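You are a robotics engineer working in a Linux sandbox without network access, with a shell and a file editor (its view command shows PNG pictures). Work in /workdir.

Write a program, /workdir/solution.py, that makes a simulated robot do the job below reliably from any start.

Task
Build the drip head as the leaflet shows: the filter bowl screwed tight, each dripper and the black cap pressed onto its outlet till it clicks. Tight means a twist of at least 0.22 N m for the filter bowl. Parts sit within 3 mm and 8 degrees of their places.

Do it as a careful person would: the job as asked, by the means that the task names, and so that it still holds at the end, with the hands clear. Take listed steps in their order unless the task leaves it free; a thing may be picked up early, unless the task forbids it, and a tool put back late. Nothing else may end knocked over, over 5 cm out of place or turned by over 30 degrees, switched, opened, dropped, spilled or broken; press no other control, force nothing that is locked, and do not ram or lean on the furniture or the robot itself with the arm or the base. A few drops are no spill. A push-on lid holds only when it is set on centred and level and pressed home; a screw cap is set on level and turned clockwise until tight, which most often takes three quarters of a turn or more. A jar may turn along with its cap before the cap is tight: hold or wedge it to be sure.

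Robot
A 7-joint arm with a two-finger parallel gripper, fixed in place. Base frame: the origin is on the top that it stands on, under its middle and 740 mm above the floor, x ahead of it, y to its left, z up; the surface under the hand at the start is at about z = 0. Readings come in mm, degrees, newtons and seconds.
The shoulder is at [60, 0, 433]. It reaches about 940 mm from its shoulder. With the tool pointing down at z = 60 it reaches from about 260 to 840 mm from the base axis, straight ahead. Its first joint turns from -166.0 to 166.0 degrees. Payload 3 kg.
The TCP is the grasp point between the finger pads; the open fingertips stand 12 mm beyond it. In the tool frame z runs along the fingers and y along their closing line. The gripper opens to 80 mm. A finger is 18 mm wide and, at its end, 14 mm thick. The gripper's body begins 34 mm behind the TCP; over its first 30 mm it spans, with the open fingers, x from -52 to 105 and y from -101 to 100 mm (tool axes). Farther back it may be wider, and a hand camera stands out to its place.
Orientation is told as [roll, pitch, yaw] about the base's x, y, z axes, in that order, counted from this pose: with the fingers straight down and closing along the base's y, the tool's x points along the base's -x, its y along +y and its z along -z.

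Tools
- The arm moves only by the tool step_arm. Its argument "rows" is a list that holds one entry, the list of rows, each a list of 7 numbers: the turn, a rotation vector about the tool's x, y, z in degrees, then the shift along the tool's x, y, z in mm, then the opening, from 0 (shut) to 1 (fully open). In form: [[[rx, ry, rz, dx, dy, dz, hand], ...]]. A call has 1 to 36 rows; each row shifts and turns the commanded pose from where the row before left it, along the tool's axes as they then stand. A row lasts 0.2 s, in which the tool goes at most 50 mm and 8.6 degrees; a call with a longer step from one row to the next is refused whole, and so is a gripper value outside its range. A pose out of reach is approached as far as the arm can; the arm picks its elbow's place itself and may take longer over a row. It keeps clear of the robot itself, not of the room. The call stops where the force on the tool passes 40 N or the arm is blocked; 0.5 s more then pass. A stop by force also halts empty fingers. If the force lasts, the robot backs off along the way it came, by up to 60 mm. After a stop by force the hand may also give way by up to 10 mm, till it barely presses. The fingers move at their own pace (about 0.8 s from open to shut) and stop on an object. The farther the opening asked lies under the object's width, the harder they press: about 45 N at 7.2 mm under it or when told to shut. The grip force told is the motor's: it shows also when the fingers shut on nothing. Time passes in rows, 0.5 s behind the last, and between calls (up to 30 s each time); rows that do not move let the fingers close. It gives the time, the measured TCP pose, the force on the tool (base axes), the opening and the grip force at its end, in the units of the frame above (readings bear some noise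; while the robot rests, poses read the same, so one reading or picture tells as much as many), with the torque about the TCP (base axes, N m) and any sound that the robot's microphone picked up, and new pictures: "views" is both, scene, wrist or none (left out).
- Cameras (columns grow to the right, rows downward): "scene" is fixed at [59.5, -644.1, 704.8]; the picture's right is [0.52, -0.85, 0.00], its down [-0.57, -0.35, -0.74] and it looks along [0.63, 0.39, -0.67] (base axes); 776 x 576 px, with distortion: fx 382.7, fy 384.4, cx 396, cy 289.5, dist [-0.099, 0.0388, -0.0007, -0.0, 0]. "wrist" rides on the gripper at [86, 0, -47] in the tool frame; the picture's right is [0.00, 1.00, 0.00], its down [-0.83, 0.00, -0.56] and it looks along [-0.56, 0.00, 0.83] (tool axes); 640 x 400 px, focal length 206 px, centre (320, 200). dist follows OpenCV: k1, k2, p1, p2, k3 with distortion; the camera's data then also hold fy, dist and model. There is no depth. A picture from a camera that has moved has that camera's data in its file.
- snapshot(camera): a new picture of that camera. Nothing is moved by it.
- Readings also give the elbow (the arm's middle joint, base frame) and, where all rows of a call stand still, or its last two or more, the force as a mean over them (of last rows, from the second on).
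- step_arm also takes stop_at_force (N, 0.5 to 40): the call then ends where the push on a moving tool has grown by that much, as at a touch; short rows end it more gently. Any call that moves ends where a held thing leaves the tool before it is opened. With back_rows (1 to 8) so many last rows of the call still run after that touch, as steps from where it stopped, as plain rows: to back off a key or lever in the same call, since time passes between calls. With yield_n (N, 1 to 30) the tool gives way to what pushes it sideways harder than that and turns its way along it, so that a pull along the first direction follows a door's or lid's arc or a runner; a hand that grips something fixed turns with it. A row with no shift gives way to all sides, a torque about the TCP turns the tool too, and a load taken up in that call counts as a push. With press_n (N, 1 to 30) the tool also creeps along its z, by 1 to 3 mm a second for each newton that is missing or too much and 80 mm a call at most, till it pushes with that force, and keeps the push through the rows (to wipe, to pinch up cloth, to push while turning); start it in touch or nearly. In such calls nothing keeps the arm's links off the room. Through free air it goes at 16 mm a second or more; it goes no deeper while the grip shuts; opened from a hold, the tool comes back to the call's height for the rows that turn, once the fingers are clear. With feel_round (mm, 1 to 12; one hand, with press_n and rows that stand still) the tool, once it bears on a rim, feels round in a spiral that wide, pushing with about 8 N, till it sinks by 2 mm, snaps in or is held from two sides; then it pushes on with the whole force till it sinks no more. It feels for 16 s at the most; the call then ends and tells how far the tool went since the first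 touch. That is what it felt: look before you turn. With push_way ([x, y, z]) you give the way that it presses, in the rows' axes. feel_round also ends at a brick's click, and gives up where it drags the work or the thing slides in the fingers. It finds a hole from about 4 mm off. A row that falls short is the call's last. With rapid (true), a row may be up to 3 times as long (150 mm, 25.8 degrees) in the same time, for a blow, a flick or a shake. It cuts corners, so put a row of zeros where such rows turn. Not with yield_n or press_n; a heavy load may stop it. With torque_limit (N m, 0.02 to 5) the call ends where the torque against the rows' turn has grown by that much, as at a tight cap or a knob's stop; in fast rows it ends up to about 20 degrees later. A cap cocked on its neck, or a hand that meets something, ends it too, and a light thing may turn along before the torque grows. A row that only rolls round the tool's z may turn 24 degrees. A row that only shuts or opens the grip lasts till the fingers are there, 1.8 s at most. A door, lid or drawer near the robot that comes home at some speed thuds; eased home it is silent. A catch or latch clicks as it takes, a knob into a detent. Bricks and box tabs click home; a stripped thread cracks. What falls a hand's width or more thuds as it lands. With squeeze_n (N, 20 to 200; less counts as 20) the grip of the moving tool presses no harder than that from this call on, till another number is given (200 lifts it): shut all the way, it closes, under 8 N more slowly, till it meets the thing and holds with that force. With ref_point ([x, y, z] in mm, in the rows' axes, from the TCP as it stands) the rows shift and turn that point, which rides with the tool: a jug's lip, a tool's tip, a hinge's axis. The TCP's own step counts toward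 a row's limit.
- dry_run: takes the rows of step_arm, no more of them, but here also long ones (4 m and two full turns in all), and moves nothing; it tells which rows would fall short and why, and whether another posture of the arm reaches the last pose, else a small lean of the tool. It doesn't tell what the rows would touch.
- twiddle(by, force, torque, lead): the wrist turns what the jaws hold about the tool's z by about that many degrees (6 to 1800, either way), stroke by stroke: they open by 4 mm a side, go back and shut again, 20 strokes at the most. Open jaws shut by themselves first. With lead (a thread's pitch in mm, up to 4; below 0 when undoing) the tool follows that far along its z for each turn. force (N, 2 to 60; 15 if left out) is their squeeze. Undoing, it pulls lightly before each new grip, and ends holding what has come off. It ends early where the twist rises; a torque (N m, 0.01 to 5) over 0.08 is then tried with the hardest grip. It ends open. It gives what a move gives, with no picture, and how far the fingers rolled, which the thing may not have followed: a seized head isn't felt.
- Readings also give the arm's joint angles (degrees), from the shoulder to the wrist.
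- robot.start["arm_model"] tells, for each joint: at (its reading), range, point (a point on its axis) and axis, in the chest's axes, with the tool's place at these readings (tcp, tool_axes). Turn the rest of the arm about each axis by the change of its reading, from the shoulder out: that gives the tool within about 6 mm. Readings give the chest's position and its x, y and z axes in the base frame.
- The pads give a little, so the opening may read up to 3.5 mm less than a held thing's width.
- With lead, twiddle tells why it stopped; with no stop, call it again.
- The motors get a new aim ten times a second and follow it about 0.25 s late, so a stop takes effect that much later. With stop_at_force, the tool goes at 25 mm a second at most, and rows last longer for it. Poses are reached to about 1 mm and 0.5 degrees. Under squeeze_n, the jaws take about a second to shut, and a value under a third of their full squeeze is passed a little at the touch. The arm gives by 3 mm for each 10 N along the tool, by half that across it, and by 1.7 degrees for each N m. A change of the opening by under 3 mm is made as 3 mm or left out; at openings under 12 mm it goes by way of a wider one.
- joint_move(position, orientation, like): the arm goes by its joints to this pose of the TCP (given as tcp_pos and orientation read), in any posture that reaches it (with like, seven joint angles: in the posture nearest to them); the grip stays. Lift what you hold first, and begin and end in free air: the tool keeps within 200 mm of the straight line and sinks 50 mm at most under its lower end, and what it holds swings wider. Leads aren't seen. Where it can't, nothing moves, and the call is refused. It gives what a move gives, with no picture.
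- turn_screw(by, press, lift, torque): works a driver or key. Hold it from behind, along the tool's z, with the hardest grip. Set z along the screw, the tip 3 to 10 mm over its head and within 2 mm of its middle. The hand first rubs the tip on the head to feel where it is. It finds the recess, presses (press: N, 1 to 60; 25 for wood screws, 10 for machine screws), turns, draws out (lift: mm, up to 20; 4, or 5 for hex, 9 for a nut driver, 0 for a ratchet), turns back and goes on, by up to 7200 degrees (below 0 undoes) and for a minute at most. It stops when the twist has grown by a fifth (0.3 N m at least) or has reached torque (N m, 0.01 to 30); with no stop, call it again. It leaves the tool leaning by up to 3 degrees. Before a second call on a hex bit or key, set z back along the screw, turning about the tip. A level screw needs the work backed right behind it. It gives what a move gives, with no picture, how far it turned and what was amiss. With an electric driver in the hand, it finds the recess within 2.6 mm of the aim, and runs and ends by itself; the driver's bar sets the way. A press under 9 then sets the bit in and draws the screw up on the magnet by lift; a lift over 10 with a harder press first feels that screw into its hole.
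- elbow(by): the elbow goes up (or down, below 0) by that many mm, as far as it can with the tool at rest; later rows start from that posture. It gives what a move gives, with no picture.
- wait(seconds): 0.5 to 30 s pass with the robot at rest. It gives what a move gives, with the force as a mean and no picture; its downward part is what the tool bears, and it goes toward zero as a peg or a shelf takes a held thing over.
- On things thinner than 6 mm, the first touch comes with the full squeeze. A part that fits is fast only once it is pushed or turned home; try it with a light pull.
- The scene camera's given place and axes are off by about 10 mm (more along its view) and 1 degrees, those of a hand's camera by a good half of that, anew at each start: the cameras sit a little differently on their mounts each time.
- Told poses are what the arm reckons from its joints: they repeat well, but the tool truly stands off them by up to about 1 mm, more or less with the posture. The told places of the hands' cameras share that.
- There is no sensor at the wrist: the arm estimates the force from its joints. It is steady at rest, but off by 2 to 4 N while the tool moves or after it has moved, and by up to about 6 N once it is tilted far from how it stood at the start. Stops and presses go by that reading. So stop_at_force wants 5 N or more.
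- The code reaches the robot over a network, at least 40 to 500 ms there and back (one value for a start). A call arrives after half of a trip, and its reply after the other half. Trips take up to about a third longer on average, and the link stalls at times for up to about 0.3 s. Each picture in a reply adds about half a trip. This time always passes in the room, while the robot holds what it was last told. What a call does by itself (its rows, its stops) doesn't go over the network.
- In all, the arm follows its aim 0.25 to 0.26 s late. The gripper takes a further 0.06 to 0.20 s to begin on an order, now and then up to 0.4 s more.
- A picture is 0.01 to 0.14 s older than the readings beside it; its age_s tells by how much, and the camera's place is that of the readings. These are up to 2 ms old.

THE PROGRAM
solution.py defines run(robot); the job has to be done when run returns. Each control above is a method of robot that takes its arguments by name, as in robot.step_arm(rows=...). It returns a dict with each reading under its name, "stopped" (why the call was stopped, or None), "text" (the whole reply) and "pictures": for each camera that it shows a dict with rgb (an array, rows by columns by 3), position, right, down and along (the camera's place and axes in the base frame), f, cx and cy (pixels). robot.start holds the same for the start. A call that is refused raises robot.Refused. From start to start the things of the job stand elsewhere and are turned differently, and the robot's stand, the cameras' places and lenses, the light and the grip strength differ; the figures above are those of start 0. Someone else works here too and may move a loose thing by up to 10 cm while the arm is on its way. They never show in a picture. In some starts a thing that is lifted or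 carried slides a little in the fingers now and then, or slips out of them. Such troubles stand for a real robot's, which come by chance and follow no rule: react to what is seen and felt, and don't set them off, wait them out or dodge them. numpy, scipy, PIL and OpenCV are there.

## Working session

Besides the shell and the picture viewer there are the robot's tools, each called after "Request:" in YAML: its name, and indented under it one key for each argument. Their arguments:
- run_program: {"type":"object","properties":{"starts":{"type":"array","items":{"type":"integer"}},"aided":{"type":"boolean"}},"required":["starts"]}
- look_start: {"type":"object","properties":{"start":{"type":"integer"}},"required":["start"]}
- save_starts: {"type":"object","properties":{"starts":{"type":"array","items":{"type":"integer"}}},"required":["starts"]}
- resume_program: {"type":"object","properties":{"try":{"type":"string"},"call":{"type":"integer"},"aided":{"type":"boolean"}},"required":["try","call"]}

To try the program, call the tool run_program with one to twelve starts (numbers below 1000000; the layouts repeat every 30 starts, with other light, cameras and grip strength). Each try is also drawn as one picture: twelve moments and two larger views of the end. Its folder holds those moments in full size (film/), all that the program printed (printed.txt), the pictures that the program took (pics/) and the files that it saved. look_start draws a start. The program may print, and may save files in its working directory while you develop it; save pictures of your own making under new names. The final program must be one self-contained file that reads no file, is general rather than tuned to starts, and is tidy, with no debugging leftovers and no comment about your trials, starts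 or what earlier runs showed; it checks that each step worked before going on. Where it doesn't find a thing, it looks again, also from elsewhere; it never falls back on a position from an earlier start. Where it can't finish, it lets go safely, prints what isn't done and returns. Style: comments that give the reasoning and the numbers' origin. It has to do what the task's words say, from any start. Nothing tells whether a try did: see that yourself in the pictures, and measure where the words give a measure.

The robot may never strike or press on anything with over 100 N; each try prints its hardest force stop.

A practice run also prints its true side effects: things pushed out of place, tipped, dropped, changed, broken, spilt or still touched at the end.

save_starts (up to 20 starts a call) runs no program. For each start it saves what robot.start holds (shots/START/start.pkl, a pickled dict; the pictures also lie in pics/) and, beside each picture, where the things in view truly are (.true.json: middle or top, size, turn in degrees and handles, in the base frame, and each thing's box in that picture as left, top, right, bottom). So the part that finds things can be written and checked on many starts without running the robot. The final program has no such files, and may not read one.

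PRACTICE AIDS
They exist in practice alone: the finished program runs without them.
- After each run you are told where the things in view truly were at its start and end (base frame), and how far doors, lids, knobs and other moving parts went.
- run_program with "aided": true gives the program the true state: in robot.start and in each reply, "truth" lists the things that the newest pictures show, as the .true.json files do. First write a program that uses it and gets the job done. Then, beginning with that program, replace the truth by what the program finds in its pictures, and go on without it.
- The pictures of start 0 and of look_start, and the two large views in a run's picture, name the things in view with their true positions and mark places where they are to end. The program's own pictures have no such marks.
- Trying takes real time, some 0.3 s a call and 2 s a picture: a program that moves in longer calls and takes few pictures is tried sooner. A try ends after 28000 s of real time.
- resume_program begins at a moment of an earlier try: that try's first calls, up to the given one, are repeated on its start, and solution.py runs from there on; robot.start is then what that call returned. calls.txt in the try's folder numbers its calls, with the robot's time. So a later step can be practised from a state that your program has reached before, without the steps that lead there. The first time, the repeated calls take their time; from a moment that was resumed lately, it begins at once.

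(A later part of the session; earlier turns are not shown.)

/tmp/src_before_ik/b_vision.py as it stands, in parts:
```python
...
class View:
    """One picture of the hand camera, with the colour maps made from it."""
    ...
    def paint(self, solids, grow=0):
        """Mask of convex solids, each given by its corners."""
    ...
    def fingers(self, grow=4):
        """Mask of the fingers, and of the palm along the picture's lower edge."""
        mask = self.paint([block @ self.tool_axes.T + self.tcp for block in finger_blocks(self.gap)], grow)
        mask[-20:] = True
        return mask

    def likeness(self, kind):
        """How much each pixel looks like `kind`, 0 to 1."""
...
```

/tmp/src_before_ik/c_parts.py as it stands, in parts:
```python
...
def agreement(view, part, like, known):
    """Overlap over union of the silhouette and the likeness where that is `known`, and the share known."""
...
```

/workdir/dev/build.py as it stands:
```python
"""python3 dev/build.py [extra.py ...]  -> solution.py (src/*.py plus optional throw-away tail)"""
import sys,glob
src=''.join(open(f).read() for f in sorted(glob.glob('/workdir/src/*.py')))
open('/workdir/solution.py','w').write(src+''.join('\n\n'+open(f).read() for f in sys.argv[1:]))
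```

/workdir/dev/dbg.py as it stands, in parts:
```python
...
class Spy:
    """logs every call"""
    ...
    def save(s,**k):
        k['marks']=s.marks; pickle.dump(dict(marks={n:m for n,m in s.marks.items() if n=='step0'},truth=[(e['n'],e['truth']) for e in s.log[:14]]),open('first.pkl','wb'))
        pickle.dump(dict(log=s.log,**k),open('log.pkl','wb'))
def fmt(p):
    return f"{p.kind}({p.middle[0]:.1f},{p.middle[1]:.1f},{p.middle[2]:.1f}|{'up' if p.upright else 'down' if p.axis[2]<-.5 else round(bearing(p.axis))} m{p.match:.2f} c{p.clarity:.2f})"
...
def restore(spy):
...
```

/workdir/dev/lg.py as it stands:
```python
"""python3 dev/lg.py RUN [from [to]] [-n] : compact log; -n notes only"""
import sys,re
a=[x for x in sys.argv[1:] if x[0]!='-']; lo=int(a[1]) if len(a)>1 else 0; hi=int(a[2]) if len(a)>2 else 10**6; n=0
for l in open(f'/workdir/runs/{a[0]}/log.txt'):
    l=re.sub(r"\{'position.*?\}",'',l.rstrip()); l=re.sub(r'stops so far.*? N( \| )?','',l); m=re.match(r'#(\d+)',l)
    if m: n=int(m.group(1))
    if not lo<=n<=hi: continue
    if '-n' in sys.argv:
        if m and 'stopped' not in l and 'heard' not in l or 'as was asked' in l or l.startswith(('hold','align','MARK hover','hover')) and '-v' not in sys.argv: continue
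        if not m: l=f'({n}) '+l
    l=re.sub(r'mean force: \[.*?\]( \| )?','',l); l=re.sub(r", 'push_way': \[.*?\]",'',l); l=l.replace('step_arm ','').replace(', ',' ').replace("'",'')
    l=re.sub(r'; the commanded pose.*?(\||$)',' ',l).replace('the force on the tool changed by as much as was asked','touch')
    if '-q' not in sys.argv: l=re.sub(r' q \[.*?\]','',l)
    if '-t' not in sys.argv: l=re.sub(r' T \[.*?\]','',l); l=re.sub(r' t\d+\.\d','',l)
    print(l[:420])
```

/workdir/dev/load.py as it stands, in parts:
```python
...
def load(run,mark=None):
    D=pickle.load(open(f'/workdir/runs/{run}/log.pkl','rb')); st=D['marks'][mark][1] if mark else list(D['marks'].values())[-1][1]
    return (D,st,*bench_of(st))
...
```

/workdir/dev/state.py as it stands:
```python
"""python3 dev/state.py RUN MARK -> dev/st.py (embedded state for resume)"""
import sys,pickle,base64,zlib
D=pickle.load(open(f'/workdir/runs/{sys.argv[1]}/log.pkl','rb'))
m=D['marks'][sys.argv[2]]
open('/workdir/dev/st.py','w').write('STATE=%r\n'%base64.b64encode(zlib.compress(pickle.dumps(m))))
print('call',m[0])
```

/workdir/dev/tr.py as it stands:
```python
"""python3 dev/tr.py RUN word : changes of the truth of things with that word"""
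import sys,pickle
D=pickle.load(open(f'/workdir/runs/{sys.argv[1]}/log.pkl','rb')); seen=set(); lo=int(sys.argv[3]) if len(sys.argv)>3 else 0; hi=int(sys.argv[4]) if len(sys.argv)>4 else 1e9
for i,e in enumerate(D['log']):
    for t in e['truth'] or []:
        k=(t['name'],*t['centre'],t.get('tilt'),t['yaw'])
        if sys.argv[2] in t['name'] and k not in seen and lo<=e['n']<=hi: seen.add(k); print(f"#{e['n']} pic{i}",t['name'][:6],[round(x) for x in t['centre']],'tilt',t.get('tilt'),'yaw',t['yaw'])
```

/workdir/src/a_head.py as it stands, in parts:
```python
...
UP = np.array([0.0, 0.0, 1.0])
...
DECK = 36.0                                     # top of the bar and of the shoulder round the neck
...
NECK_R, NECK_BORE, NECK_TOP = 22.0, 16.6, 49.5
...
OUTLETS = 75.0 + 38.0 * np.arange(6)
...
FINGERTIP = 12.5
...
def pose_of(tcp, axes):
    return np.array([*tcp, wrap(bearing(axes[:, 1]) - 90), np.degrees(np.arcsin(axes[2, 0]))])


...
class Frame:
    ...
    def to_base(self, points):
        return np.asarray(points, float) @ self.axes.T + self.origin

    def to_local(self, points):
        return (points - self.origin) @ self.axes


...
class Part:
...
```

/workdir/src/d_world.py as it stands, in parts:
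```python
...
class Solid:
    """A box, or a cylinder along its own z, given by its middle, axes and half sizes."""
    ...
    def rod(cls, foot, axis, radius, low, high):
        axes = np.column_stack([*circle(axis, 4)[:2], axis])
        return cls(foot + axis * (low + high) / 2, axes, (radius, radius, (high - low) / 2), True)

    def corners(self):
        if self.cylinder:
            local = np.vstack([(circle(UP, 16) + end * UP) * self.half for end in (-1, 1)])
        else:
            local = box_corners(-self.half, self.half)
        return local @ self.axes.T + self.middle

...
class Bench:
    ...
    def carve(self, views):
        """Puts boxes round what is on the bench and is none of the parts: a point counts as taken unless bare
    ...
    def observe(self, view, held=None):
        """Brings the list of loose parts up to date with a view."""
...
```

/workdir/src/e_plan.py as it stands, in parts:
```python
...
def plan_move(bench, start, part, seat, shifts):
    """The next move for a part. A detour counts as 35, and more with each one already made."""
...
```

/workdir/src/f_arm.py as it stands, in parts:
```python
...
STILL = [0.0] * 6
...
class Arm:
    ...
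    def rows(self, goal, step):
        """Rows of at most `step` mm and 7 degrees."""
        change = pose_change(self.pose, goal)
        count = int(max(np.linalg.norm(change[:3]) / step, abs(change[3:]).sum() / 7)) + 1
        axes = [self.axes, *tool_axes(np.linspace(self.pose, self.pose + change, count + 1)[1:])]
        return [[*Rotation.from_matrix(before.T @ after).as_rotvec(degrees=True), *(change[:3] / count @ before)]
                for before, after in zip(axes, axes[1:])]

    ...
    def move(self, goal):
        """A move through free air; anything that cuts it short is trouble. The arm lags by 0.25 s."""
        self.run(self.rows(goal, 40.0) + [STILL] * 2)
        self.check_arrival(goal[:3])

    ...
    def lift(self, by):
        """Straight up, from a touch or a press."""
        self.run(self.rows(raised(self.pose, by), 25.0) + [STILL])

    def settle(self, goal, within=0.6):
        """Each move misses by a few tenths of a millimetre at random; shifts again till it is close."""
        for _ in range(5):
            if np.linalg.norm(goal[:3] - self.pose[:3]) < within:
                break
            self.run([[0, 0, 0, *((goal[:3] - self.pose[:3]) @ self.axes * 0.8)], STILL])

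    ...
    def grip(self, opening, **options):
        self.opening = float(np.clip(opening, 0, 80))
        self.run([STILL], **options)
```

```bash
cd /workdir; python3 dev/state.py 038_start11 hover_gasket_0; python3 dev/lg.py 038_start11 50; cat > dev/e9.py <<'E'
def run(robot):
    spy=Spy(robot); job=restore(spy); arm=job.arm; m=job.bench.manifold
    def tell():
        o=spy.snapshot(camera='wrist'); t=[t for t in o['truth'] if 'gasket' in t['name']][0]
        print(f"{len(spy.log)-1}: tip {arm.pose[2]-FINGERTIP:.1f} F{arm.reply['ft_force'][2]}",m.to_local(np.array(t['centre'])).round().astype(int),t['tilt'],end='; ')
    try:
        p=arm.pose.copy(); arm.grip(47.); p[2]=FINGERTIP+55; arm.move(p); arm.settle(p)
        for z in np.arange(53,38,-1.5):
            p[2]=FINGERTIP+z; arm.run(arm.rows(p,1.)+[STILL]*2,stop_at_force=25); tell()
        arm.lift(25); tell()
    except Exception: print(traceback.format_exc()[-500:])
    spy.save()
E
python3 dev/build.py dev/dbg.py dev/st.py dev/e9.py
```

```text
call 57
#50 snap 13
hold [-0.2  0.1 13.8] [-0.005  0.    -1.   ] -> [-0.  -0.7 13.3] [-0.024  0.017 -1.   ] 0.65
align [-1.1 -0.3  0. ] 113 [ -0.4  -0.6  -8.5 360.   -1.1]
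#51 3  [407.9 418.0 65.9] [0.0 -1.4 -136.7] F [1.1 0.5 0.9] gap 13.9 0.1 
#52 snap 14
hold [-0.  -0.7 13.3] [-0.024  0.017 -1.   ] -> [ 0.3 -0.5 13.4] [-0.026  0.016 -1.   ] 0.62
align [-1.1 -0.3 -0.1] 103 [-5.0e-01 -2.0e-01 -3.0e-01  3.6e+02 -1.0e-01]
#53 2  [407.9 418.1 65.9] [0.0 -1.4 -136.7] F [1.1 0.4 0.9] gap 13.9 0.1
#54 2  [407.1 418.4 65.9] [0.0 -1.4 -136.7] F [1.0 0.4 1.1] gap 13.9 0.2
#55 2  [407.7 417.1 64.8] [0.0 -1.4 -136.7] F [1.3 0.5 0.9] gap 13.9 0.1
#56 2  [406.5 417.7 66.3] [0.0 -1.4 -136.7] F [1.2 0.4 0.9] gap 13.9 0.0
#57 2  [407.9 416.9 65.1] [0.0 -1.4 -136.7] F [1.4 0.3 0.7] gap 13.9 0.1
MARK hover_gasket_0 call 57
#58 7 {stop_at_force: 5.0} [407.9 418.0 62.4] [0.0 -1.4 -136.7] F [0.8 0.1 1.3] gap 13.9 0.0 stopped in row 5: touch 
#59 snap 15
#60 1  [407.8 418.0 62.4] [0.0 -1.4 -136.7] F [0.6 0.0 1.2] gap 3.7 0.1 
#61 3  [408.0 417.5 87.1] [0.0 -1.4 -136.7] F [0.4 0.7 -0.1] gap 3.7 0.1
#62 snap 16
```

Request:
resume_program:
  try: "038_start11"
  call: 61
  aided: true

```text
start 11: the program ran to its end; ended at 119 s after 26 calls; force stops 0; side effects: none; picture: runs/039_start11/film.png
truly, at the start (base frame, mm): filter screen middle [536.0, 386.0, 31.0], turned -178.0 degrees; rubber gasket middle [646.0, 444.0, 12.0], turned 133.0 degrees; filter bowl middle [443.0, 557.0, 27.0], turned 84.0 degrees; blue dripper middle [263.0, 683.0, 10.0], turned 4.0 degrees; red dripper middle [245.0, 741.0, 10.0], turned 83.0 degrees; blanking cap middle [312.0, 744.0, 10.0], turned 162.0 degrees; yellow dripper middle [385.0, 687.0, 10.0], turned -55.0 degrees; red dripper middle [365.0, 624.0, 10.0], turned 37.0 degrees; green dripper middle [461.0, 434.0, 10.0], turned 3.0 degrees; leaflet middle [200.0, 356.0, 133.0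], turned 130.0 degrees
truly, at the end (base frame, mm): filter screen middle [536.0, 386.0, 31.0], turned -178.0 degrees; rubber gasket middle [408.0, 418.0, 38.0], turned 132.0 degrees; filter bowl middle [443.0, 557.0, 27.0], turned 84.0 degrees; blue dripper middle [263.0, 683.0, 10.0], turned 4.0 degrees; red dripper middle [245.0, 741.0, 10.0], turned 83.0 degrees; blanking cap middle [312.0, 744.0, 10.0], turned 162.0 degrees; yellow dripper middle [385.0, 687.0, 10.0], turned -55.0 degrees; red dripper middle [365.0, 624.0, 10.0], turned 37.0 degrees; green dripper middle [461.0, 434.0, 10.0], turned 3.0 degrees; leaflet middle [200.0, 356.0, 133.0], turned 130.0 degrees; long axle sleeve middle [211.0, 803.0, 19.0], turned 133.0 degrees
0: tip 53.2 F0.7 [ 0  0 51] 1; 1: tip 52.0 F1.9 [ 0  0 50] 1; 2: tip 51.3 F4.4 [ 0  0 50] 1; 3: tip 49.7 F6.8 [ 0  0 48] 1; 4: tip 47.1 F7.0 [ 0  0 46] 2; 5: tip 46.5 F7.1 [ 0  0 45] 1; 6: tip 44.1 F7.5 [ 0  0 42] 1; 7: tip 42.7 F7.6 [ 0  0 41] 1; 8: tip 40.9 F7.9 [ 0  0 39] 1; 9: tip 39.5 F9.6 [ 0  0 38] 0; 10: tip 59.5 F-1.2 [ 0  0 38] 0;
```

```bash
cd /workdir; cat dev/load.py; cat > dev/t20.py <<'E'
exec(open('/workdir/dev/load.py').read())
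import glob
for r in sorted(glob.glob('runs/035_*'))+sorted(glob.glob('runs/038_*'))[:2]:
    D,st,b,lens=load(r[5:]); out=[]
    m=D['marks']; lo=m['hover_gasket_0'][0] if 'hover_gasket_0' in m else 50; hi=m['step1'][0] if 'step1' in m else lo+30
    for e in D['log']:
        if lo<e['n']<=hi:
            t=[t for t in e['truth'] if 'gasket' in t['name']]
            if not t: continue
            t=t[0]; v=View(e['pic'],e['gap'],lens); p=Part('gasket',b.manifold.to_base([0,0,DECK]),UP)
            hid=v.fingers(2)|v.paint([Solid.rod(b.manifold.origin,UP,NECK_R,DECK+4,NECK_TOP).corners()])
            a=agreement(v,p,v.likeness('gasket'),np.float32(~hid))
            out.append(f"z{t['centre'][2]:.0f}/{t['tilt']}:{a[0]:.2f}")
    print(r,*out[1:])
E
python3 dev/t20.py
```

```text
exec(open('/workdir/dev/common.py').read())
exec(open('/workdir/dev/dbg.py').read().split('class Spy')[0]); exec('def fmt'+open('/workdir/dev/dbg.py').read().split('def fmt')[1])
def bench_of(st):
    b=Bench(Frame(*st['manifold']),[Frame(*l) for l in st['leaflets']]); b.loose=[Part(*p) for p in st['loose']]; b.fitted=[Part(*p) for p in st['fitted']]
    b.outline=st['outline']; b.tally=np.int16(st.get('tally',np.zeros((2,len(b.LEVELS),*b.cells.shape[:2])))); b.cells=st['cells'].astype(float) if 'tally' in st else b.cells; b.carve([]); b.rails=[Solid(*r) for r in st['rails']]
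    lens=Lens(); lens.mount=st['mount']; lens.gains=st['gains']
    return b,lens
def load(run,mark=None):
    D=pickle.load(open(f'/workdir/runs/{run}/log.pkl','rb')); st=D['marks'][mark][1] if mark else list(D['marks'].values())[-1][1]
    return (D,st,*bench_of(st))
def plot(b,poses=(),gap=40,s=1.3):
    m=b.manifold; im=np.full((int(640*s),int(1000*s),3),255,np.uint8)
    def px(P): L=m.to_local(np.atleast_2d(P)); return np.int32(np.c_[(L[:,0]+300)*s,(330-L[:,1])*s])
    cv2.polylines(im,[px(np.c_[b.outline[:,0],np.zeros(len(b.outline))])],True,(0,150,200))
    for S,c in ((b.fixtures(),(90,90,90)),(b.sheets(),(200,200,200)),(b.clutter,(255,0,255)),(b.rails,(0,150,200))):
        for x in S: cv2.polylines(im,[cv2.convexHull(px(x.corners()))],True,c)
    for x in b.clutter: cv2.putText(im,f'{2*x.half[2]:.0f}',tuple(px(x.middle)[0]),0,.35,(255,0,255))
    C=dict(red=(0,0,255),blue=(255,0,0),green=(0,180,0),yellow=(0,220,220),black=(0,0,0),bowl=(150,150,0),gasket=(0,100,255),screen=(120,120,120))
    for p in b.loose:
        for r in p.rims(): cv2.fillConvexPoly(im,cv2.convexHull(px(r)),C[p.kind])
    cv2.line(im,tuple(px(m.origin)[0]),tuple(px(SHOULDER)[0]),(0,200,0))
    for q in poses:
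        for sp in np.vstack([finger_spheres(gap),HAND[:33]]): cv2.circle(im,tuple(px(tool_axes(q)@sp[:3]+q[:3])[0]),int(sp[3]*s)+1,(255,150,0))
    return im
runs/035_start0 z50/1:0.15 z38/0:0.76 z38/0:0.66
runs/035_start1 z75/2:0.00 z57/73:0.09 z156/87:0.00 z156/87:0.00 z154/88:0.00 z154/85:0.00 z-708/42:0.00 z-712/90:0.00 z-712/90:0.00 z-712/90:0.00
runs/035_start11 z48/2:0.12 z48/2:0.30 z48/2:0.00 z48/2:0.07 z48/2:0.32 z48/2:0.00 z48/2:0.30 z48/2:0.12 z48/2:0.07 z48/2:0.06 z48/2:0.41 z48/2:0.19
runs/035_start13 z50/1:0.17 z47/21:0.29 z46/16:0.31
runs/035_start18 z75/3:0.00 z46/16:0.08 z46/16:0.08 z46/16:0.00 z46/16:0.00 z46/16:0.08 z46/16:0.06 z46/16:0.00 z46/16:0.00
runs/035_start19 z50/4:0.15 z45/15:0.30 z38/0:0.76
runs/035_start20 z51/0:0.19 z38/0:0.66 z38/0:0.60
runs/035_start21 z51/2:0.16 z38/0:0.72 z38/0:0.62
runs/035_start23 z51/0:0.19 z38/0:0.83 z38/0:0.76
runs/035_start26 z51/1:0.17 z38/0:0.83 z38/0:0.66
runs/035_start6 z49/7:0.37 z45/15:0.28 z38/0:0.72
runs/035_start9 z49/5:0.35 z38/0:0.70 z38/0:0.65
runs/038_start1 z50/1:0.20
runs/038_start11 z51/1:0.18
```

```bash
cd /workdir; python3 dev/lg.py 038_start11 25 50 -n;python3 dev/lg.py 038_start14 25 60 -n; echo; python3 dev/lg.py 035_start0 330 -n | cut -c1-200
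```

```text
(28) MARK step0 call 28
(31) PLAN gasket(646.2,443.0,12.0|up m0.86 c1.00) [646.2 443.0 23.7 -135.0 0.0] 0.0 [408.1 418.4 66.0 223.3 0.0] 20 True
(34) MARK step0 call 34
(37) PLAN gasket(777.0,-93.0,12.0|up m0.86 c1.00) [777.0 -93.0 23.7 -180.0 0.0] 0.0 [583.8 44.7 66.3 181.3 0.0] 22 True

(332) PLAN red(771.2,81.6,10.0|-97 m0.91 c1.00) [770.3 75.1 15.9 -97.3 50.0] 34.0 [723.2 96.5 18.2 140.0 -34.0] 18 False
(336) TROUBLE the red part has moved
(341) PLAN red(676.9,192.7,10.0|59 m0.85 c1.00) [680.2 198.3 16.4 239.1 -34.0] 34.0 [719.9 178.9 18.2 -60.0 50.0] 28 False
(362) PLAN red(710.3,58.0,10.0|122 m0.91 c1.00) [709.2 59.7 14.9 302.4 10.0] 34.0 [672.7 -71.2 15.0 70.0 10.0] 15 False
(384) PLAN red(673.3,-69.5,10.0|-110 m0.73 c1.00) [671.1 -75.6 16.4 70.0 -34.0] 34.0 [669.0 -73.0 18.2 -140.0 50.0] 15 False
(415) PLAN red(673.7,-72.5,10.0|14 m0.69 c1.00) [680.0 -70.9 16.4 14.4 40.0] 34.0 [670.0 -72.1 20.4 40.0 -34.0] 21 False
(433) PLAN red(673.9,-70.0,10.0|-140 m0.83 c1.00) [668.9 -74.1 16.4 39.6 -34.0] 34.0 [672.4 -74.9 18.2 -100.0 50.0] 14 False
(462) PLAN red(674.5,-69.9,10.0|up m0.90 c1.00) [674.5 -69.9 16.0 -60.0 0.0] 34.0 [592.1 181.7 52.1 -58.6 0.0] 6 True
(481) outlet touch 46.1
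#482 2 {press_n: 8.0 feel_round: 3.0} [592.4 180.9 53.4] [0.3 -0.3 -58.1] F [1.9 -1.0 2.0] gap 18.9 45.0 the tool went since the first touch: [-0.1 -0.6 0.2] | stopped in row 2: it sank and bears agai
(483) outlet foot 36.0 1
(485) MARK step5 call 485
(488) PLAN black(798.5,380.9,10.0|up m0.90 c1.00) [798.5 380.9 16.3 -135.0 30.0] 34.0 [591.1 219.7 52.1 61.4 30.0] 77 True
(511) outlet touch 46.1
#512 2 {press_n: 8.0 feel_round: 3.0} [590.6 219.4 53.4] [-0.1 30.3 61.1] F [4.0 -1.5 1.7] gap 18.9 45.0 the tool went since the first touch: [-0.9 -0.4 -8.9] | stopped in row 2: it sank and bears aga
(513) outlet foot 36.0 1
(515) MARK step6 call 515
(521) PLAN yellow(712.1,445.9,10.0|-123 m0.74 c1.00) [708.6 440.5 16.2 -123.0 45.0] 34.0 [693.0 292.1 19.4 140.0 -34.0] 29 False
(544) PLAN yellow(692.2,292.6,10.0|up m0.83 c0.89) [692.2 292.6 16.0 -150.0 0.0] 34.0 [590.2 257.7 52.1 226.4 0.0] 6 True
(563) outlet touch 45.8
#564 2 {press_n: 8.0 feel_round: 3.0} [589.4 257.0 53.3] [0.1 -0.4 -133.4] F [1.4 -0.9 2.6] gap 18.7 45.0 the tool went since the first touch: [-0.6 -0.4 -8.7] | stopped in row 2: it sank and bears ag
(565) outlet foot 37.1 0
(565) TROUBLE the yellow part did not click
(581) PLAN yellow(693.1,183.7,10.0|up m0.76 c0.97) [693.1 183.7 16.0 -150.0 0.0] 34.0 [590.2 257.7 52.1 226.4 0.0] 7 True
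(601) outlet touch 39.1
(602) outlet foot 37.2 1
(604) MARK step7 call 604
(607) TROUBLE no way to take the red part
(612) TROUBLE no way to take the red part
(623) PLAN red(717.5,184.9,10.0|up m0.91 c1.00) [717.5 184.9 16.0 135.0 0.0] 34.0 [589.3 295.7 52.1 136.4 0.0] 5 True
(640) outlet touch 46.2
#641 2 {press_n: 8.0 feel_round: 3.0} [588.9 296.0 53.7] [0.2 -0.5 136.7] F [2.9 -1.7 3.5] gap 19.1 45.0 the tool went since the first touch: [-0.7 0.1 -9.0] | stopped in row 2: it sank and bears agai
(642) outlet foot 37.2 0
(642) TROUBLE the red part did not click
(655) TROUBLE no way to take the red part
```

```bash
cd /workdir; python3 dev/lg.py 035_start0 562 566;python3 dev/lg.py 035_start0 601 603; python3 dev/lg.py 035_start0 640 643; python3 dev/tr.py 035_start0 red 325 660; grep -h -B1 "^outlet foot" runs/035*/log.txt | grep -v '^--' | sed -e 's/.*F \[/F [/; s/T \[.*q \[[^]]*\]//; s/; the commanded.*| / /' | cut -c1-90 | paste - - | awk '{print}' | sed 's/the force on the tool changed by as much as was a*s*k*e*d*//' | head -50
```

```text
#562 2  [589.3 257.3 67.2] [-0.2 -1.0 -133.3] F [2.9 -0.4 0.7] gap 18.7 45.3
MARK hover_yellow_189 call 562
#563 11 {stop_at_force: 6.0} [590.0 257.2 61.9] [-0.2 -1.0 -133.3] F [0.3 -2.5 0.8] gap 18.7 45.1 stopped in row 7: touch 
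outlet touch 45.8
#564 2 {press_n: 8.0 feel_round: 3.0} [589.4 257.0 53.3] [0.1 -0.4 -133.4] F [1.4 -0.9 2.6] gap 18.7 45.0 the tool went since the first touch: [-0.6 -0.4 -8.7] | stopped in row 2: it sank and bears again or is held from two sides 
#565 16 {stop_at_force: 25.0} [589.6 257.1 53.2] [0.1 -0.4 -133.4] F [1.1 -2.0 5.8] gap 18.7 45.1 stopped in row 13: touch 
outlet foot 37.1 0
TROUBLE the yellow part did not click
#566 3  [589.7 256.9 92.5] [0.1 -0.4 -133.4] F [1.5 0.7 -1.0] gap 18.7 44.8
#601 11 {stop_at_force: 6.0} [590.2 258.0 53.9] [0.1 -0.3 -133.7] F [2.6 -0.2 1.1] gap 18.9 44.6
outlet touch 39.1
#602 18 {stop_at_force: 25.0} [590.7 258.1 52.0] [0.1 -0.3 -133.7] F [4.0 0.1 1.6] gap 18.9 44.9 heard: snap | stopped in row 16: touch 
outlet foot 37.2 1
#603 1  [589.3 258.6 52.0] [0.1 -0.2 -133.7] F [2.0 -0.7 1.6] gap 30.0 0.0 
#640 11 {stop_at_force: 6.0} [589.3 296.1 62.6] [0.3 -0.7 136.7] F [1.3 -1.3 1.7] gap 19.1 44.7 stopped in row 8: touch 
outlet touch 46.2
#641 2 {press_n: 8.0 feel_round: 3.0} [588.9 296.0 53.7] [0.2 -0.5 136.7] F [2.9 -1.7 3.5] gap 19.1 45.0 the tool went since the first touch: [-0.7 0.1 -9.0] | stopped in row 2: it sank and bears again or is held from two sides 
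#642 16 {stop_at_force: 25.0} [589.1 296.4 53.6] [0.2 -0.5 136.7] F [0.7 -2.7 5.8] gap 19.1 45.6 stopped in row 13: touch 
outlet foot 37.2 0
TROUBLE the red part did not click
#643 3  [588.5 296.5 92.6] [0.1 -0.5 136.7] F [3.6 -0.3 -0.3] gap 19.1 44.9
#332 pic44 red dr [679, 197, 10] tilt 90 yaw -121.0
#332 pic44 red dr [771, 77, 10] tilt 90 yaw 82.0
#336 pic45 red dr [708, 62, 10] tilt 90 yaw 32.0
#356 pic48 red dr [717, 185, 37] tilt 6 yaw -60.0
#362 pic49 red dr [718, 184, 15] tilt 0 yaw -59.0
#375 pic51 red dr [672, -75, 30] tilt 90 yaw 160.0
#384 pic53 red dr [672, -74, 10] tilt 90 yaw 160.0
#399 pic55 red dr [674, -69, 37] tilt 6 yaw -60.0
#407 pic56 red dr [673, -70, 15] tilt 0 yaw -60.0
#426 pic62 red dr [670, -72, 34] tilt 74 yaw -46.0
#433 pic63 red dr [670, -73, 10] tilt 90 yaw -50.0
#448 pic65 red dr [674, -69, 37] tilt 6 yaw 179.0
#454 pic66 red dr [674, -70, 15] tilt 0 yaw 180.0
#478 pic72 red dr [592, 182, 74] tilt 0 yaw -179.0
#480 pic73 red dr [592, 183, 66] tilt 1 yaw -179.0
#503 pic76 red dr [592, 182, 51] tilt 0 yaw -178.0
#636 pic103 red dr [590, 295, 74] tilt 0 yaw -58.0
#638 pic104 red dr [590, 295, 66] tilt 1 yaw -57.0
#648 pic105 red dr [693, 211, 35] tilt 0 yaw -34.0
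#655 pic106 red dr [693, 211, 15] tilt 0 yaw -34.0
F [-2.3, -5.1, 22.9]  mean force: [-2.7, -4.93, 23.32] | heard: snap	outlet foot 35.5 1
F [1.4, -0.4, 1.8]  heard: snap | stopped in row 14: the force on the tool changed by as m	outlet foot 36.0 1
F [5.1, -3.2, 1.6]  heard: snap | stopped in row 12: the force on the tool changed by as m	outlet foot 36.0 1
F [1.1, -2.0, 5.8]  stopped in row 13: 	outlet foot 37.1 0
F [4.0, 0.1, 1.6]  heard: snap | stopped in row 16: the force on the tool changed by as mu	outlet foot 37.2 1
F [0.7, -2.7, 5.8]  stopped in row 13: 	outlet foot 37.2 0
F [-1.1, 1.6, 0.6]  mean force: [-10.15, -2.89, 24.53] | heard: snap | stopped in row 16: 	outlet foot 35.8 1
F [-1.3, -2.6, 0.8]  heard: snap | stopped in row 13: the force on the tool changed by as 	outlet foot 35.8 1
F [0.8, -1.7, 0.8]  mean force: [-7.29, -5.61, 24.47] | heard: snap | stopped in row 19: t	outlet foot 34.4 1
F [-0.3, -0.8, 2.8]  heard: snap | stopped in row 14: the force on the tool changed by as 	outlet foot 34.9 1
F [-9.3, -0.6, 21.8]  mean force: [-9.43, -0.61, 21.94] | heard: snap	outlet foot 35.0 1
```

```bash
cd /workdir; cat > dev/t21.py <<'E'
exec(open('/workdir/dev/load.py').read())
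for r in ('035_start0','035_start9'):
    D,st,b,lens=load(r,'step7'); n=D['marks']['step7'][0]
    print([fmt(p) for p in b.loose])
    for e in D['log']:
        if n<e['n']<n+20:
            v=View(e['pic'],e['gap'],lens); b.observe(v); b.carve([v]); print(e['n'],[fmt(p) for p in b.loose],[(b.manifold.to_local(c.middle).round(),c.half.round()) for c in b.clutter if b.manifold.to_local(c.middle)[0]<350])
            p=[p for p in b.loose if p.kind=='red']
            if p:
                try: mv=plan_move(b,pose_of(v.tcp,v.tool_axes),p[0],b.manifold.to_base([OUTLETS[4],0,DECK]),0); print(mv)
                except Trouble as t: print(t)
E
python3 dev/t21.py; python3 dev/lg.py 035_start0 604 607 -q
```

```text
['green(827.7,-141.3,10.0|129 m0.94 c1.00)', 'red(571.2,183.0,10.0|-1 m0.94 c0.87)']
607 ['green(827.7,-141.3,10.0|129 m0.94 c1.00)', 'red(615.2,180.5,10.0|0 m0.79 c0.86)'] []
no way to take the red part
612 ['green(827.7,-141.3,10.0|129 m0.94 c1.00)', 'red(558.5,185.0,10.0|-28 m0.69 c0.79)'] []
no way to take the red part
617 ['green(827.7,-141.3,10.0|129 m0.94 c1.00)', 'red(717.5,184.6,10.0|up m0.87 c0.62)'] []
Move(grasp=array([717.52396855, 184.58069838,  16.        ,  45.        ,
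         0.        ]), gap=np.float64(34.0), put=array([589.25177733, 295.69498888,  52.07775946,  46.42481377,
         0.        ]), cost=np.float64(5.8077221223355355), mounts=True, square=True)
619 ['green(827.7,-141.3,10.0|129 m0.94 c1.00)', 'red(555.1,180.0,10.0|-171 m0.70 c0.65)'] []
no way to take the red part
621 ['green(827.7,-141.3,10.0|129 m0.94 c1.00)', 'red(718.8,184.8,10.0|up m0.85 c0.38)'] []
Move(grasp=array([718.81845083, 184.78202029,  16.        ,  45.        ,
         0.        ]), gap=np.float64(34.0), put=array([589.25177733, 295.69498888,  52.07775946,  46.42481377,
         0.        ]), cost=np.float64(5.705822672139288), mounts=True, square=True)
623 ['green(827.7,-141.3,10.0|129 m0.94 c1.00)', 'red(717.5,184.9,10.0|up m0.91 c1.00)'] []
Move(grasp=array([717.46757377, 184.93622859,  16.        , 135.        ,
         0.        ]), gap=np.float64(34.0), put=array([589.25177733, 295.69498888,  52.07775946, 136.42481377,
         0.        ]), cost=np.float64(4.90019184932803), mounts=True, square=True)
['green(705.6,127.8,10.0|82 m0.91 c0.93)', 'red(720.7,34.5,10.0|up m0.85 c0.77)']
531 ['green(705.9,128.4,10.0|83 m0.91 c1.00)'] []
533 ['green(705.9,128.4,10.0|83 m0.91 c1.00)'] []
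535 ['green(705.5,127.9,10.0|82 m0.91 c0.92)', 'red(564.3,127.0,10.0|178 m0.92 c0.71)'] []
no way to take the red part
537 ['green(705.5,127.9,10.0|82 m0.91 c0.92)', 'red(608.4,144.6,10.0|-155 m0.82 c0.92)'] []
no way to take the red part
541 ['green(705.5,127.9,10.0|82 m0.91 c0.92)', 'red(568.2,123.5,10.0|0 m0.82 c0.70)'] []
no way to take the red part
544 ['green(705.5,127.9,10.0|82 m0.91 c0.92)', 'red(610.9,127.4,10.0|-4 m0.77 c0.91)'] []
no way to take the red part
#604 3  [589.5 257.9 92.0] [0.1 -0.3 -133.7] F [1.6 -1.2 1.0] gap 30.0 0.1 q [18 42 7 115 -12 25 -192]
MARK step7 call 604
#605 joint_move   [592.3 221.2 106.8] [0.4 0.2 113.3] F [2.5 -0.7 0.8] gap 30.0 0.1 q [18 38 4 118 -7 24 -86]
#606 joint_move   [594.9 183.1 120.8] [0.0 0.2 0.1] F [2.1 -0.7 0.2] gap 30.0 0.0 q [20 35 -1 122 1 24 18]
#607 snap 96
TROUBLE no way to take the red part
```

```bash
cd /workdir; python3 dev/lg.py 035_start6 0 -n | tail -8 | cut -c1-200; python3 dev/lg.py 035_start6 0 -q | tail -8 | cut -c1-200; tail -4 runs/035_start6/calls.txt | cut -c1-400; python3 dev/lg.py 035_start20 0 -n | sed -n '/step2/,$p' | head -30| cut -c1-200
```

```text
(260) outlet touch 46.4
#261 2 {press_n: 8.0 feel_round: 3.0} [621.0 169.9 53.4] [-0.1 21.2 123.4] F [-0.6 2.1 1.5] gap 19.1 30.0 the tool went since the first touch: [-0.6 0.0 -9.1] | stopped in row 2: it sank and bears aga
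(262) outlet foot 35.8 1
(264) MARK step4 call 264
(267) PLAN red(666.6,375.7,10.0|138 m0.94 c1.00) [665.1 377.0 13.5 362.9 0.0] 46.0 [706.7 -41.6 13.9 70.0 0.0] 107 False
(291) PLAN red(786.0,60.3,10.0|116 m0.73 c1.00) [783.2 66.2 16.4 296.1 -34.0] 34.0 [728.1 95.5 18.5 -60.0 50.0] 51 False
(311) PLAN red(706.4,-39.5,10.0|-154 m0.93 c1.00) [700.6 -42.4 16.4 26.5 -34.0] 34.0 [707.5 -46.4 18.5 -100.0 50.0] 38 False
(320) TROUBLE a move was refused
hover red(706.4,-39.5,10.0|-154 m0.93 c1.00) red(707.3,-38.9,10.0|-154 m1.00 c0.00) 0.89
#316 3  [700.9 -41.3 38.6] [0.0 -33.8 26.4] F [-2.4 1.8 1.3] gap 33.8 0.0 q [-27 64 10 95 -85 -16 37] 
#317 6 {stop_at_force: 10.0} [701.9 -42.0 16.2] [-0.2 -34.2 26.9] F [-2.7 2.0 0.0] gap 33.8 0.0 q [-24 68 7 93 -79 -19 33]
#318 1 {squeeze_n: 45.0} [702.0 -42.0 16.3] [-0.2 -34.2 26.9] F [-2.8 1.9 0.2] gap 19.1 29.9 q [-24 68 7 93 -79 -19 33] 
#319 2  [701.3 -41.4 36.4] [0.2 -34.5 26.7] F [-3.0 1.3 -1.2] gap 19.1 29.8 q [-28 65 12 96 -81 -16 32]
#320 joint_move   [701.5 -41.2 38.9] [0.1 -34.5 26.8] F [-3.4 2.1 -0.3] gap 19.1 29.5 q [-22 64 4 94 -83 -21 39]
TROUBLE a move was refused
#322 3  [701.2 -41.6 78.3] [0.1 -34.5 26.7] F [-2.9 1.0 0.4] gap 19.1 30.2 q [-25 59 8 94 -99 -19 54]
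318 486.1 s step_arm
319 487.0 s step_arm
320 488.1 s joint_move
321 489.3 s step_arm
(91) MARK step2 call 91
(94) PLAN bowl(329.8,559.6,27.2|87 m0.95 c1.00) [330.9 579.1 26.2 86.8 35.0] 64.0 [330.6 582.4 56.4 120.0 -54.0] 13 False
(112) PLAN bowl(333.2,577.8,35.0|up m0.90 c1.00) [333.2 577.8 54.0 120.0 0.0] 64.0 [262.7 436.5 94.1 119.2 0.0] 5 True
(134) bowl foot 49.7
(136) turned 120 False 0.16 102.5
(140) turned 240 False -0.17 95.1
(144) turned 359 False -0.13 94.9
(146) TROUBLE a move ended early: None
(155) TROUBLE no way to take the bowl part
(159) TROUBLE no way to take the bowl part
(169) TROUBLE no way to take the bowl part
```

```bash
cd /workdir; python3 dev/lg.py 035_start20 125 150 -t | cut -c1-220; python3 dev/tr.py 035_start20 filter 100 160; echo; python3 dev/lg.py 035_start23 0 -t | sed -n '/hover_bowl/,$p' | head -24 | cut -c1-170
```

```text
#125 joint_move   t178.1 [262.7 436.8 166.2] [-0.1 0.3 165.0] F [1.0 0.4 -1.6] T [0.09 -0.04 0.01] gap 51.0 24.6 
#126 snap 28
hold [-0.2  0.4 54.4] [ 0.002  0.    -1.   ] -> [-1.   0.4 53.6] [ 0.013  0.    -1.   ] 0.53
align [-0.6  0.  -0.1] 73 [-0.3  0.1 -8.6  0.1  0.5]
#127 3  t179.5 [262.7 436.6 157.7] [-0.1 0.3 165.1] F [0.1 0.5 -2.0] T [-0.06 -0.03 0.0] gap 51.0 25.2 
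#128 snap 29
hold [-1.   0.4 53.6] [ 0.013  0.    -1.   ] -> [-1.3  0.3 54. ] [ 0.018  0.001 -1.   ] 0.49
align [-0.6  0.2 -0.1] 72 [-0.3  0.4  0.3 -0.   0.7]
#129 2  t180.8 [262.7 436.6 157.8] [-0.1 0.3 165.0] F [0.1 0.4 -2.0] T [-0.02 -0.03 0.03] gap 51.0 25.4 
#130 2  t181.8 [262.7 436.6 157.8] [-0.1 0.3 165.0] F [0.1 0.5 -2.0] T [-0.06 -0.03 -0.01] gap 51.0 25.2 
#131 2  t182.8 [263.9 437.4 158.7] [-0.1 0.3 165.0] F [-0.2 -0.1 -2.5] T [-0.01 -0.07 -0.01] gap 51.0 25.4 
#132 2  t183.9 [263.3 436.9 158.2] [-0.1 0.3 165.0] F [-0.2 0.8 -1.8] T [-0.1 -0.08 -0.01] gap 51.0 25.3 
MARK hover_bowl_0 call 132
#133 10 {stop_at_force: 10.0} t186.5 [263.0 436.5 108.7] [0.0 0.8 165.1] F [0.5 -0.4 1.2] T [0.21 -0.03 -0.08] gap 51.0 25.3 
#134 9 {stop_at_force: 6.0} t188.3 [263.1 436.9 103.7] [0.0 0.8 165.1] F [0.9 -0.1 1.3] T [0.11 -0.03 -0.03] gap 51.0 25.2 stopped in row 6: touch 
bowl foot 49.7
#135 1 {squeeze_n: 25.0} t189.1 [263.1 436.9 103.7] [0.0 0.8 165.1] F [0.9 0.0 1.4] T [0.12 -0.06 -0.01] gap 51.0 24.7 
#136 14 {torque_limit: 0.3} t194.1 [260.7 436.2 102.5] [-0.1 0.3 45.1] F [-7.6 -2.3 3.8] T [0.25 0.2 0.16] gap 51.0 25.1 
turned 120 False 0.16 102.5
#137 1  t195.6 [260.8 436.1 102.5] [-0.1 0.3 44.9] F [1.1 -0.2 0.3] T [0.17 0.02 0.17] gap 60.0 0.0 
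#138 20  t200.2 [265.9 436.8 96.2] [-0.2 1.5 165.5] F [0.7 0.4 -0.8] T [0.03 0.11 -0.11] gap 60.0 0.0 
#139 1 {squeeze_n: 25.0} t201.9 [265.6 436.2 96.1] [-0.1 1.5 165.5] F [-0.6 -2.8 0.1] T [0.04 0.04 -0.08] gap 50.6 25.5 
#140 14 {torque_limit: 0.3} t205.7 [259.2 434.6 95.1] [-0.7 -0.2 45.8] F [-15.1 -9.9 4.2] T [0.55 0.24 -0.17] gap 50.6 25.2 
turned 240 False -0.17 95.1
#141 1  t207.2 [259.1 434.6 95.0] [-0.7 -0.2 45.8] F [1.5 -1.4 -0.9] T [0.17 0.17 -0.21] gap 60.6 0.0 
#142 20  t211.8 [270.1 439.2 97.3] [-0.3 1.7 164.8] F [1.5 -0.6 -0.3] T [0.11 0.06 -0.09] gap 60.6 0.1 
#143 1 {squeeze_n: 25.0} t213.3 [268.2 435.6 96.0] [0.3 1.6 164.9] F [-0.1 -8.6 1.0] T [-0.11 0.28 0.03] gap 50.6 24.9 
#144 14 {torque_limit: 0.3} t217.9 [259.5 435.1 94.9] [-0.7 -0.1 45.2] F [-20.7 -14.3 4.3] T [0.41 0.47 -0.13] gap 50.0 23.7 
turned 359 False -0.13 94.9
#145 1  t219.4 [259.4 435.1 94.8] [-0.7 -0.1 45.2] F [1.7 -0.3 -1.6] T [0.18 0.15 -0.11] gap 60.0 0.1 
#146 20  t224.0 [273.1 439.8 98.3] [-0.4 1.7 164.9] F [-1.4 -4.4 -3.1] T [0.21 -0.14 0.05] gap 60.7 1.9 
TROUBLE a move ended early: None
#147 3  t225.2 [272.9 440.6 139.2] [0.1 1.7 164.9] F [1.2 -0.3 -1.8] T [-0.06 0.1 -0.03] gap 60.0 0.1 
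#148 1  t226.1 [272.9 440.5 139.0] [0.1 1.7 164.9] F [1.3 -0.3 -1.7] T [-0.04 0.11 -0.04] gap 60.0 0.1 
#149 joint_move   t227.6 [260.4 580.6 172.2] [0.1 14.8 -180.0] F [1.1 -1.0 -1.9] T [0.16 -0.08 0.02] gap 60.0 0.1 
#150 snap 30
#105 pic25 filter [262, 438, 67] tilt 0 yaw -100.0
#105 pic25 filter [332, 580, 57] tilt 4 yaw -60.0
#112 pic26 filter [333, 578, 35] tilt 0 yaw -59.0
#126 pic28 filter [262, 437, 147] tilt 0 yaw -13.0
#128 pic29 filter [262, 437, 138] tilt 0 yaw -13.0
#150 pic30 filter [262, 437, 83] tilt 0 yaw -157.0
```

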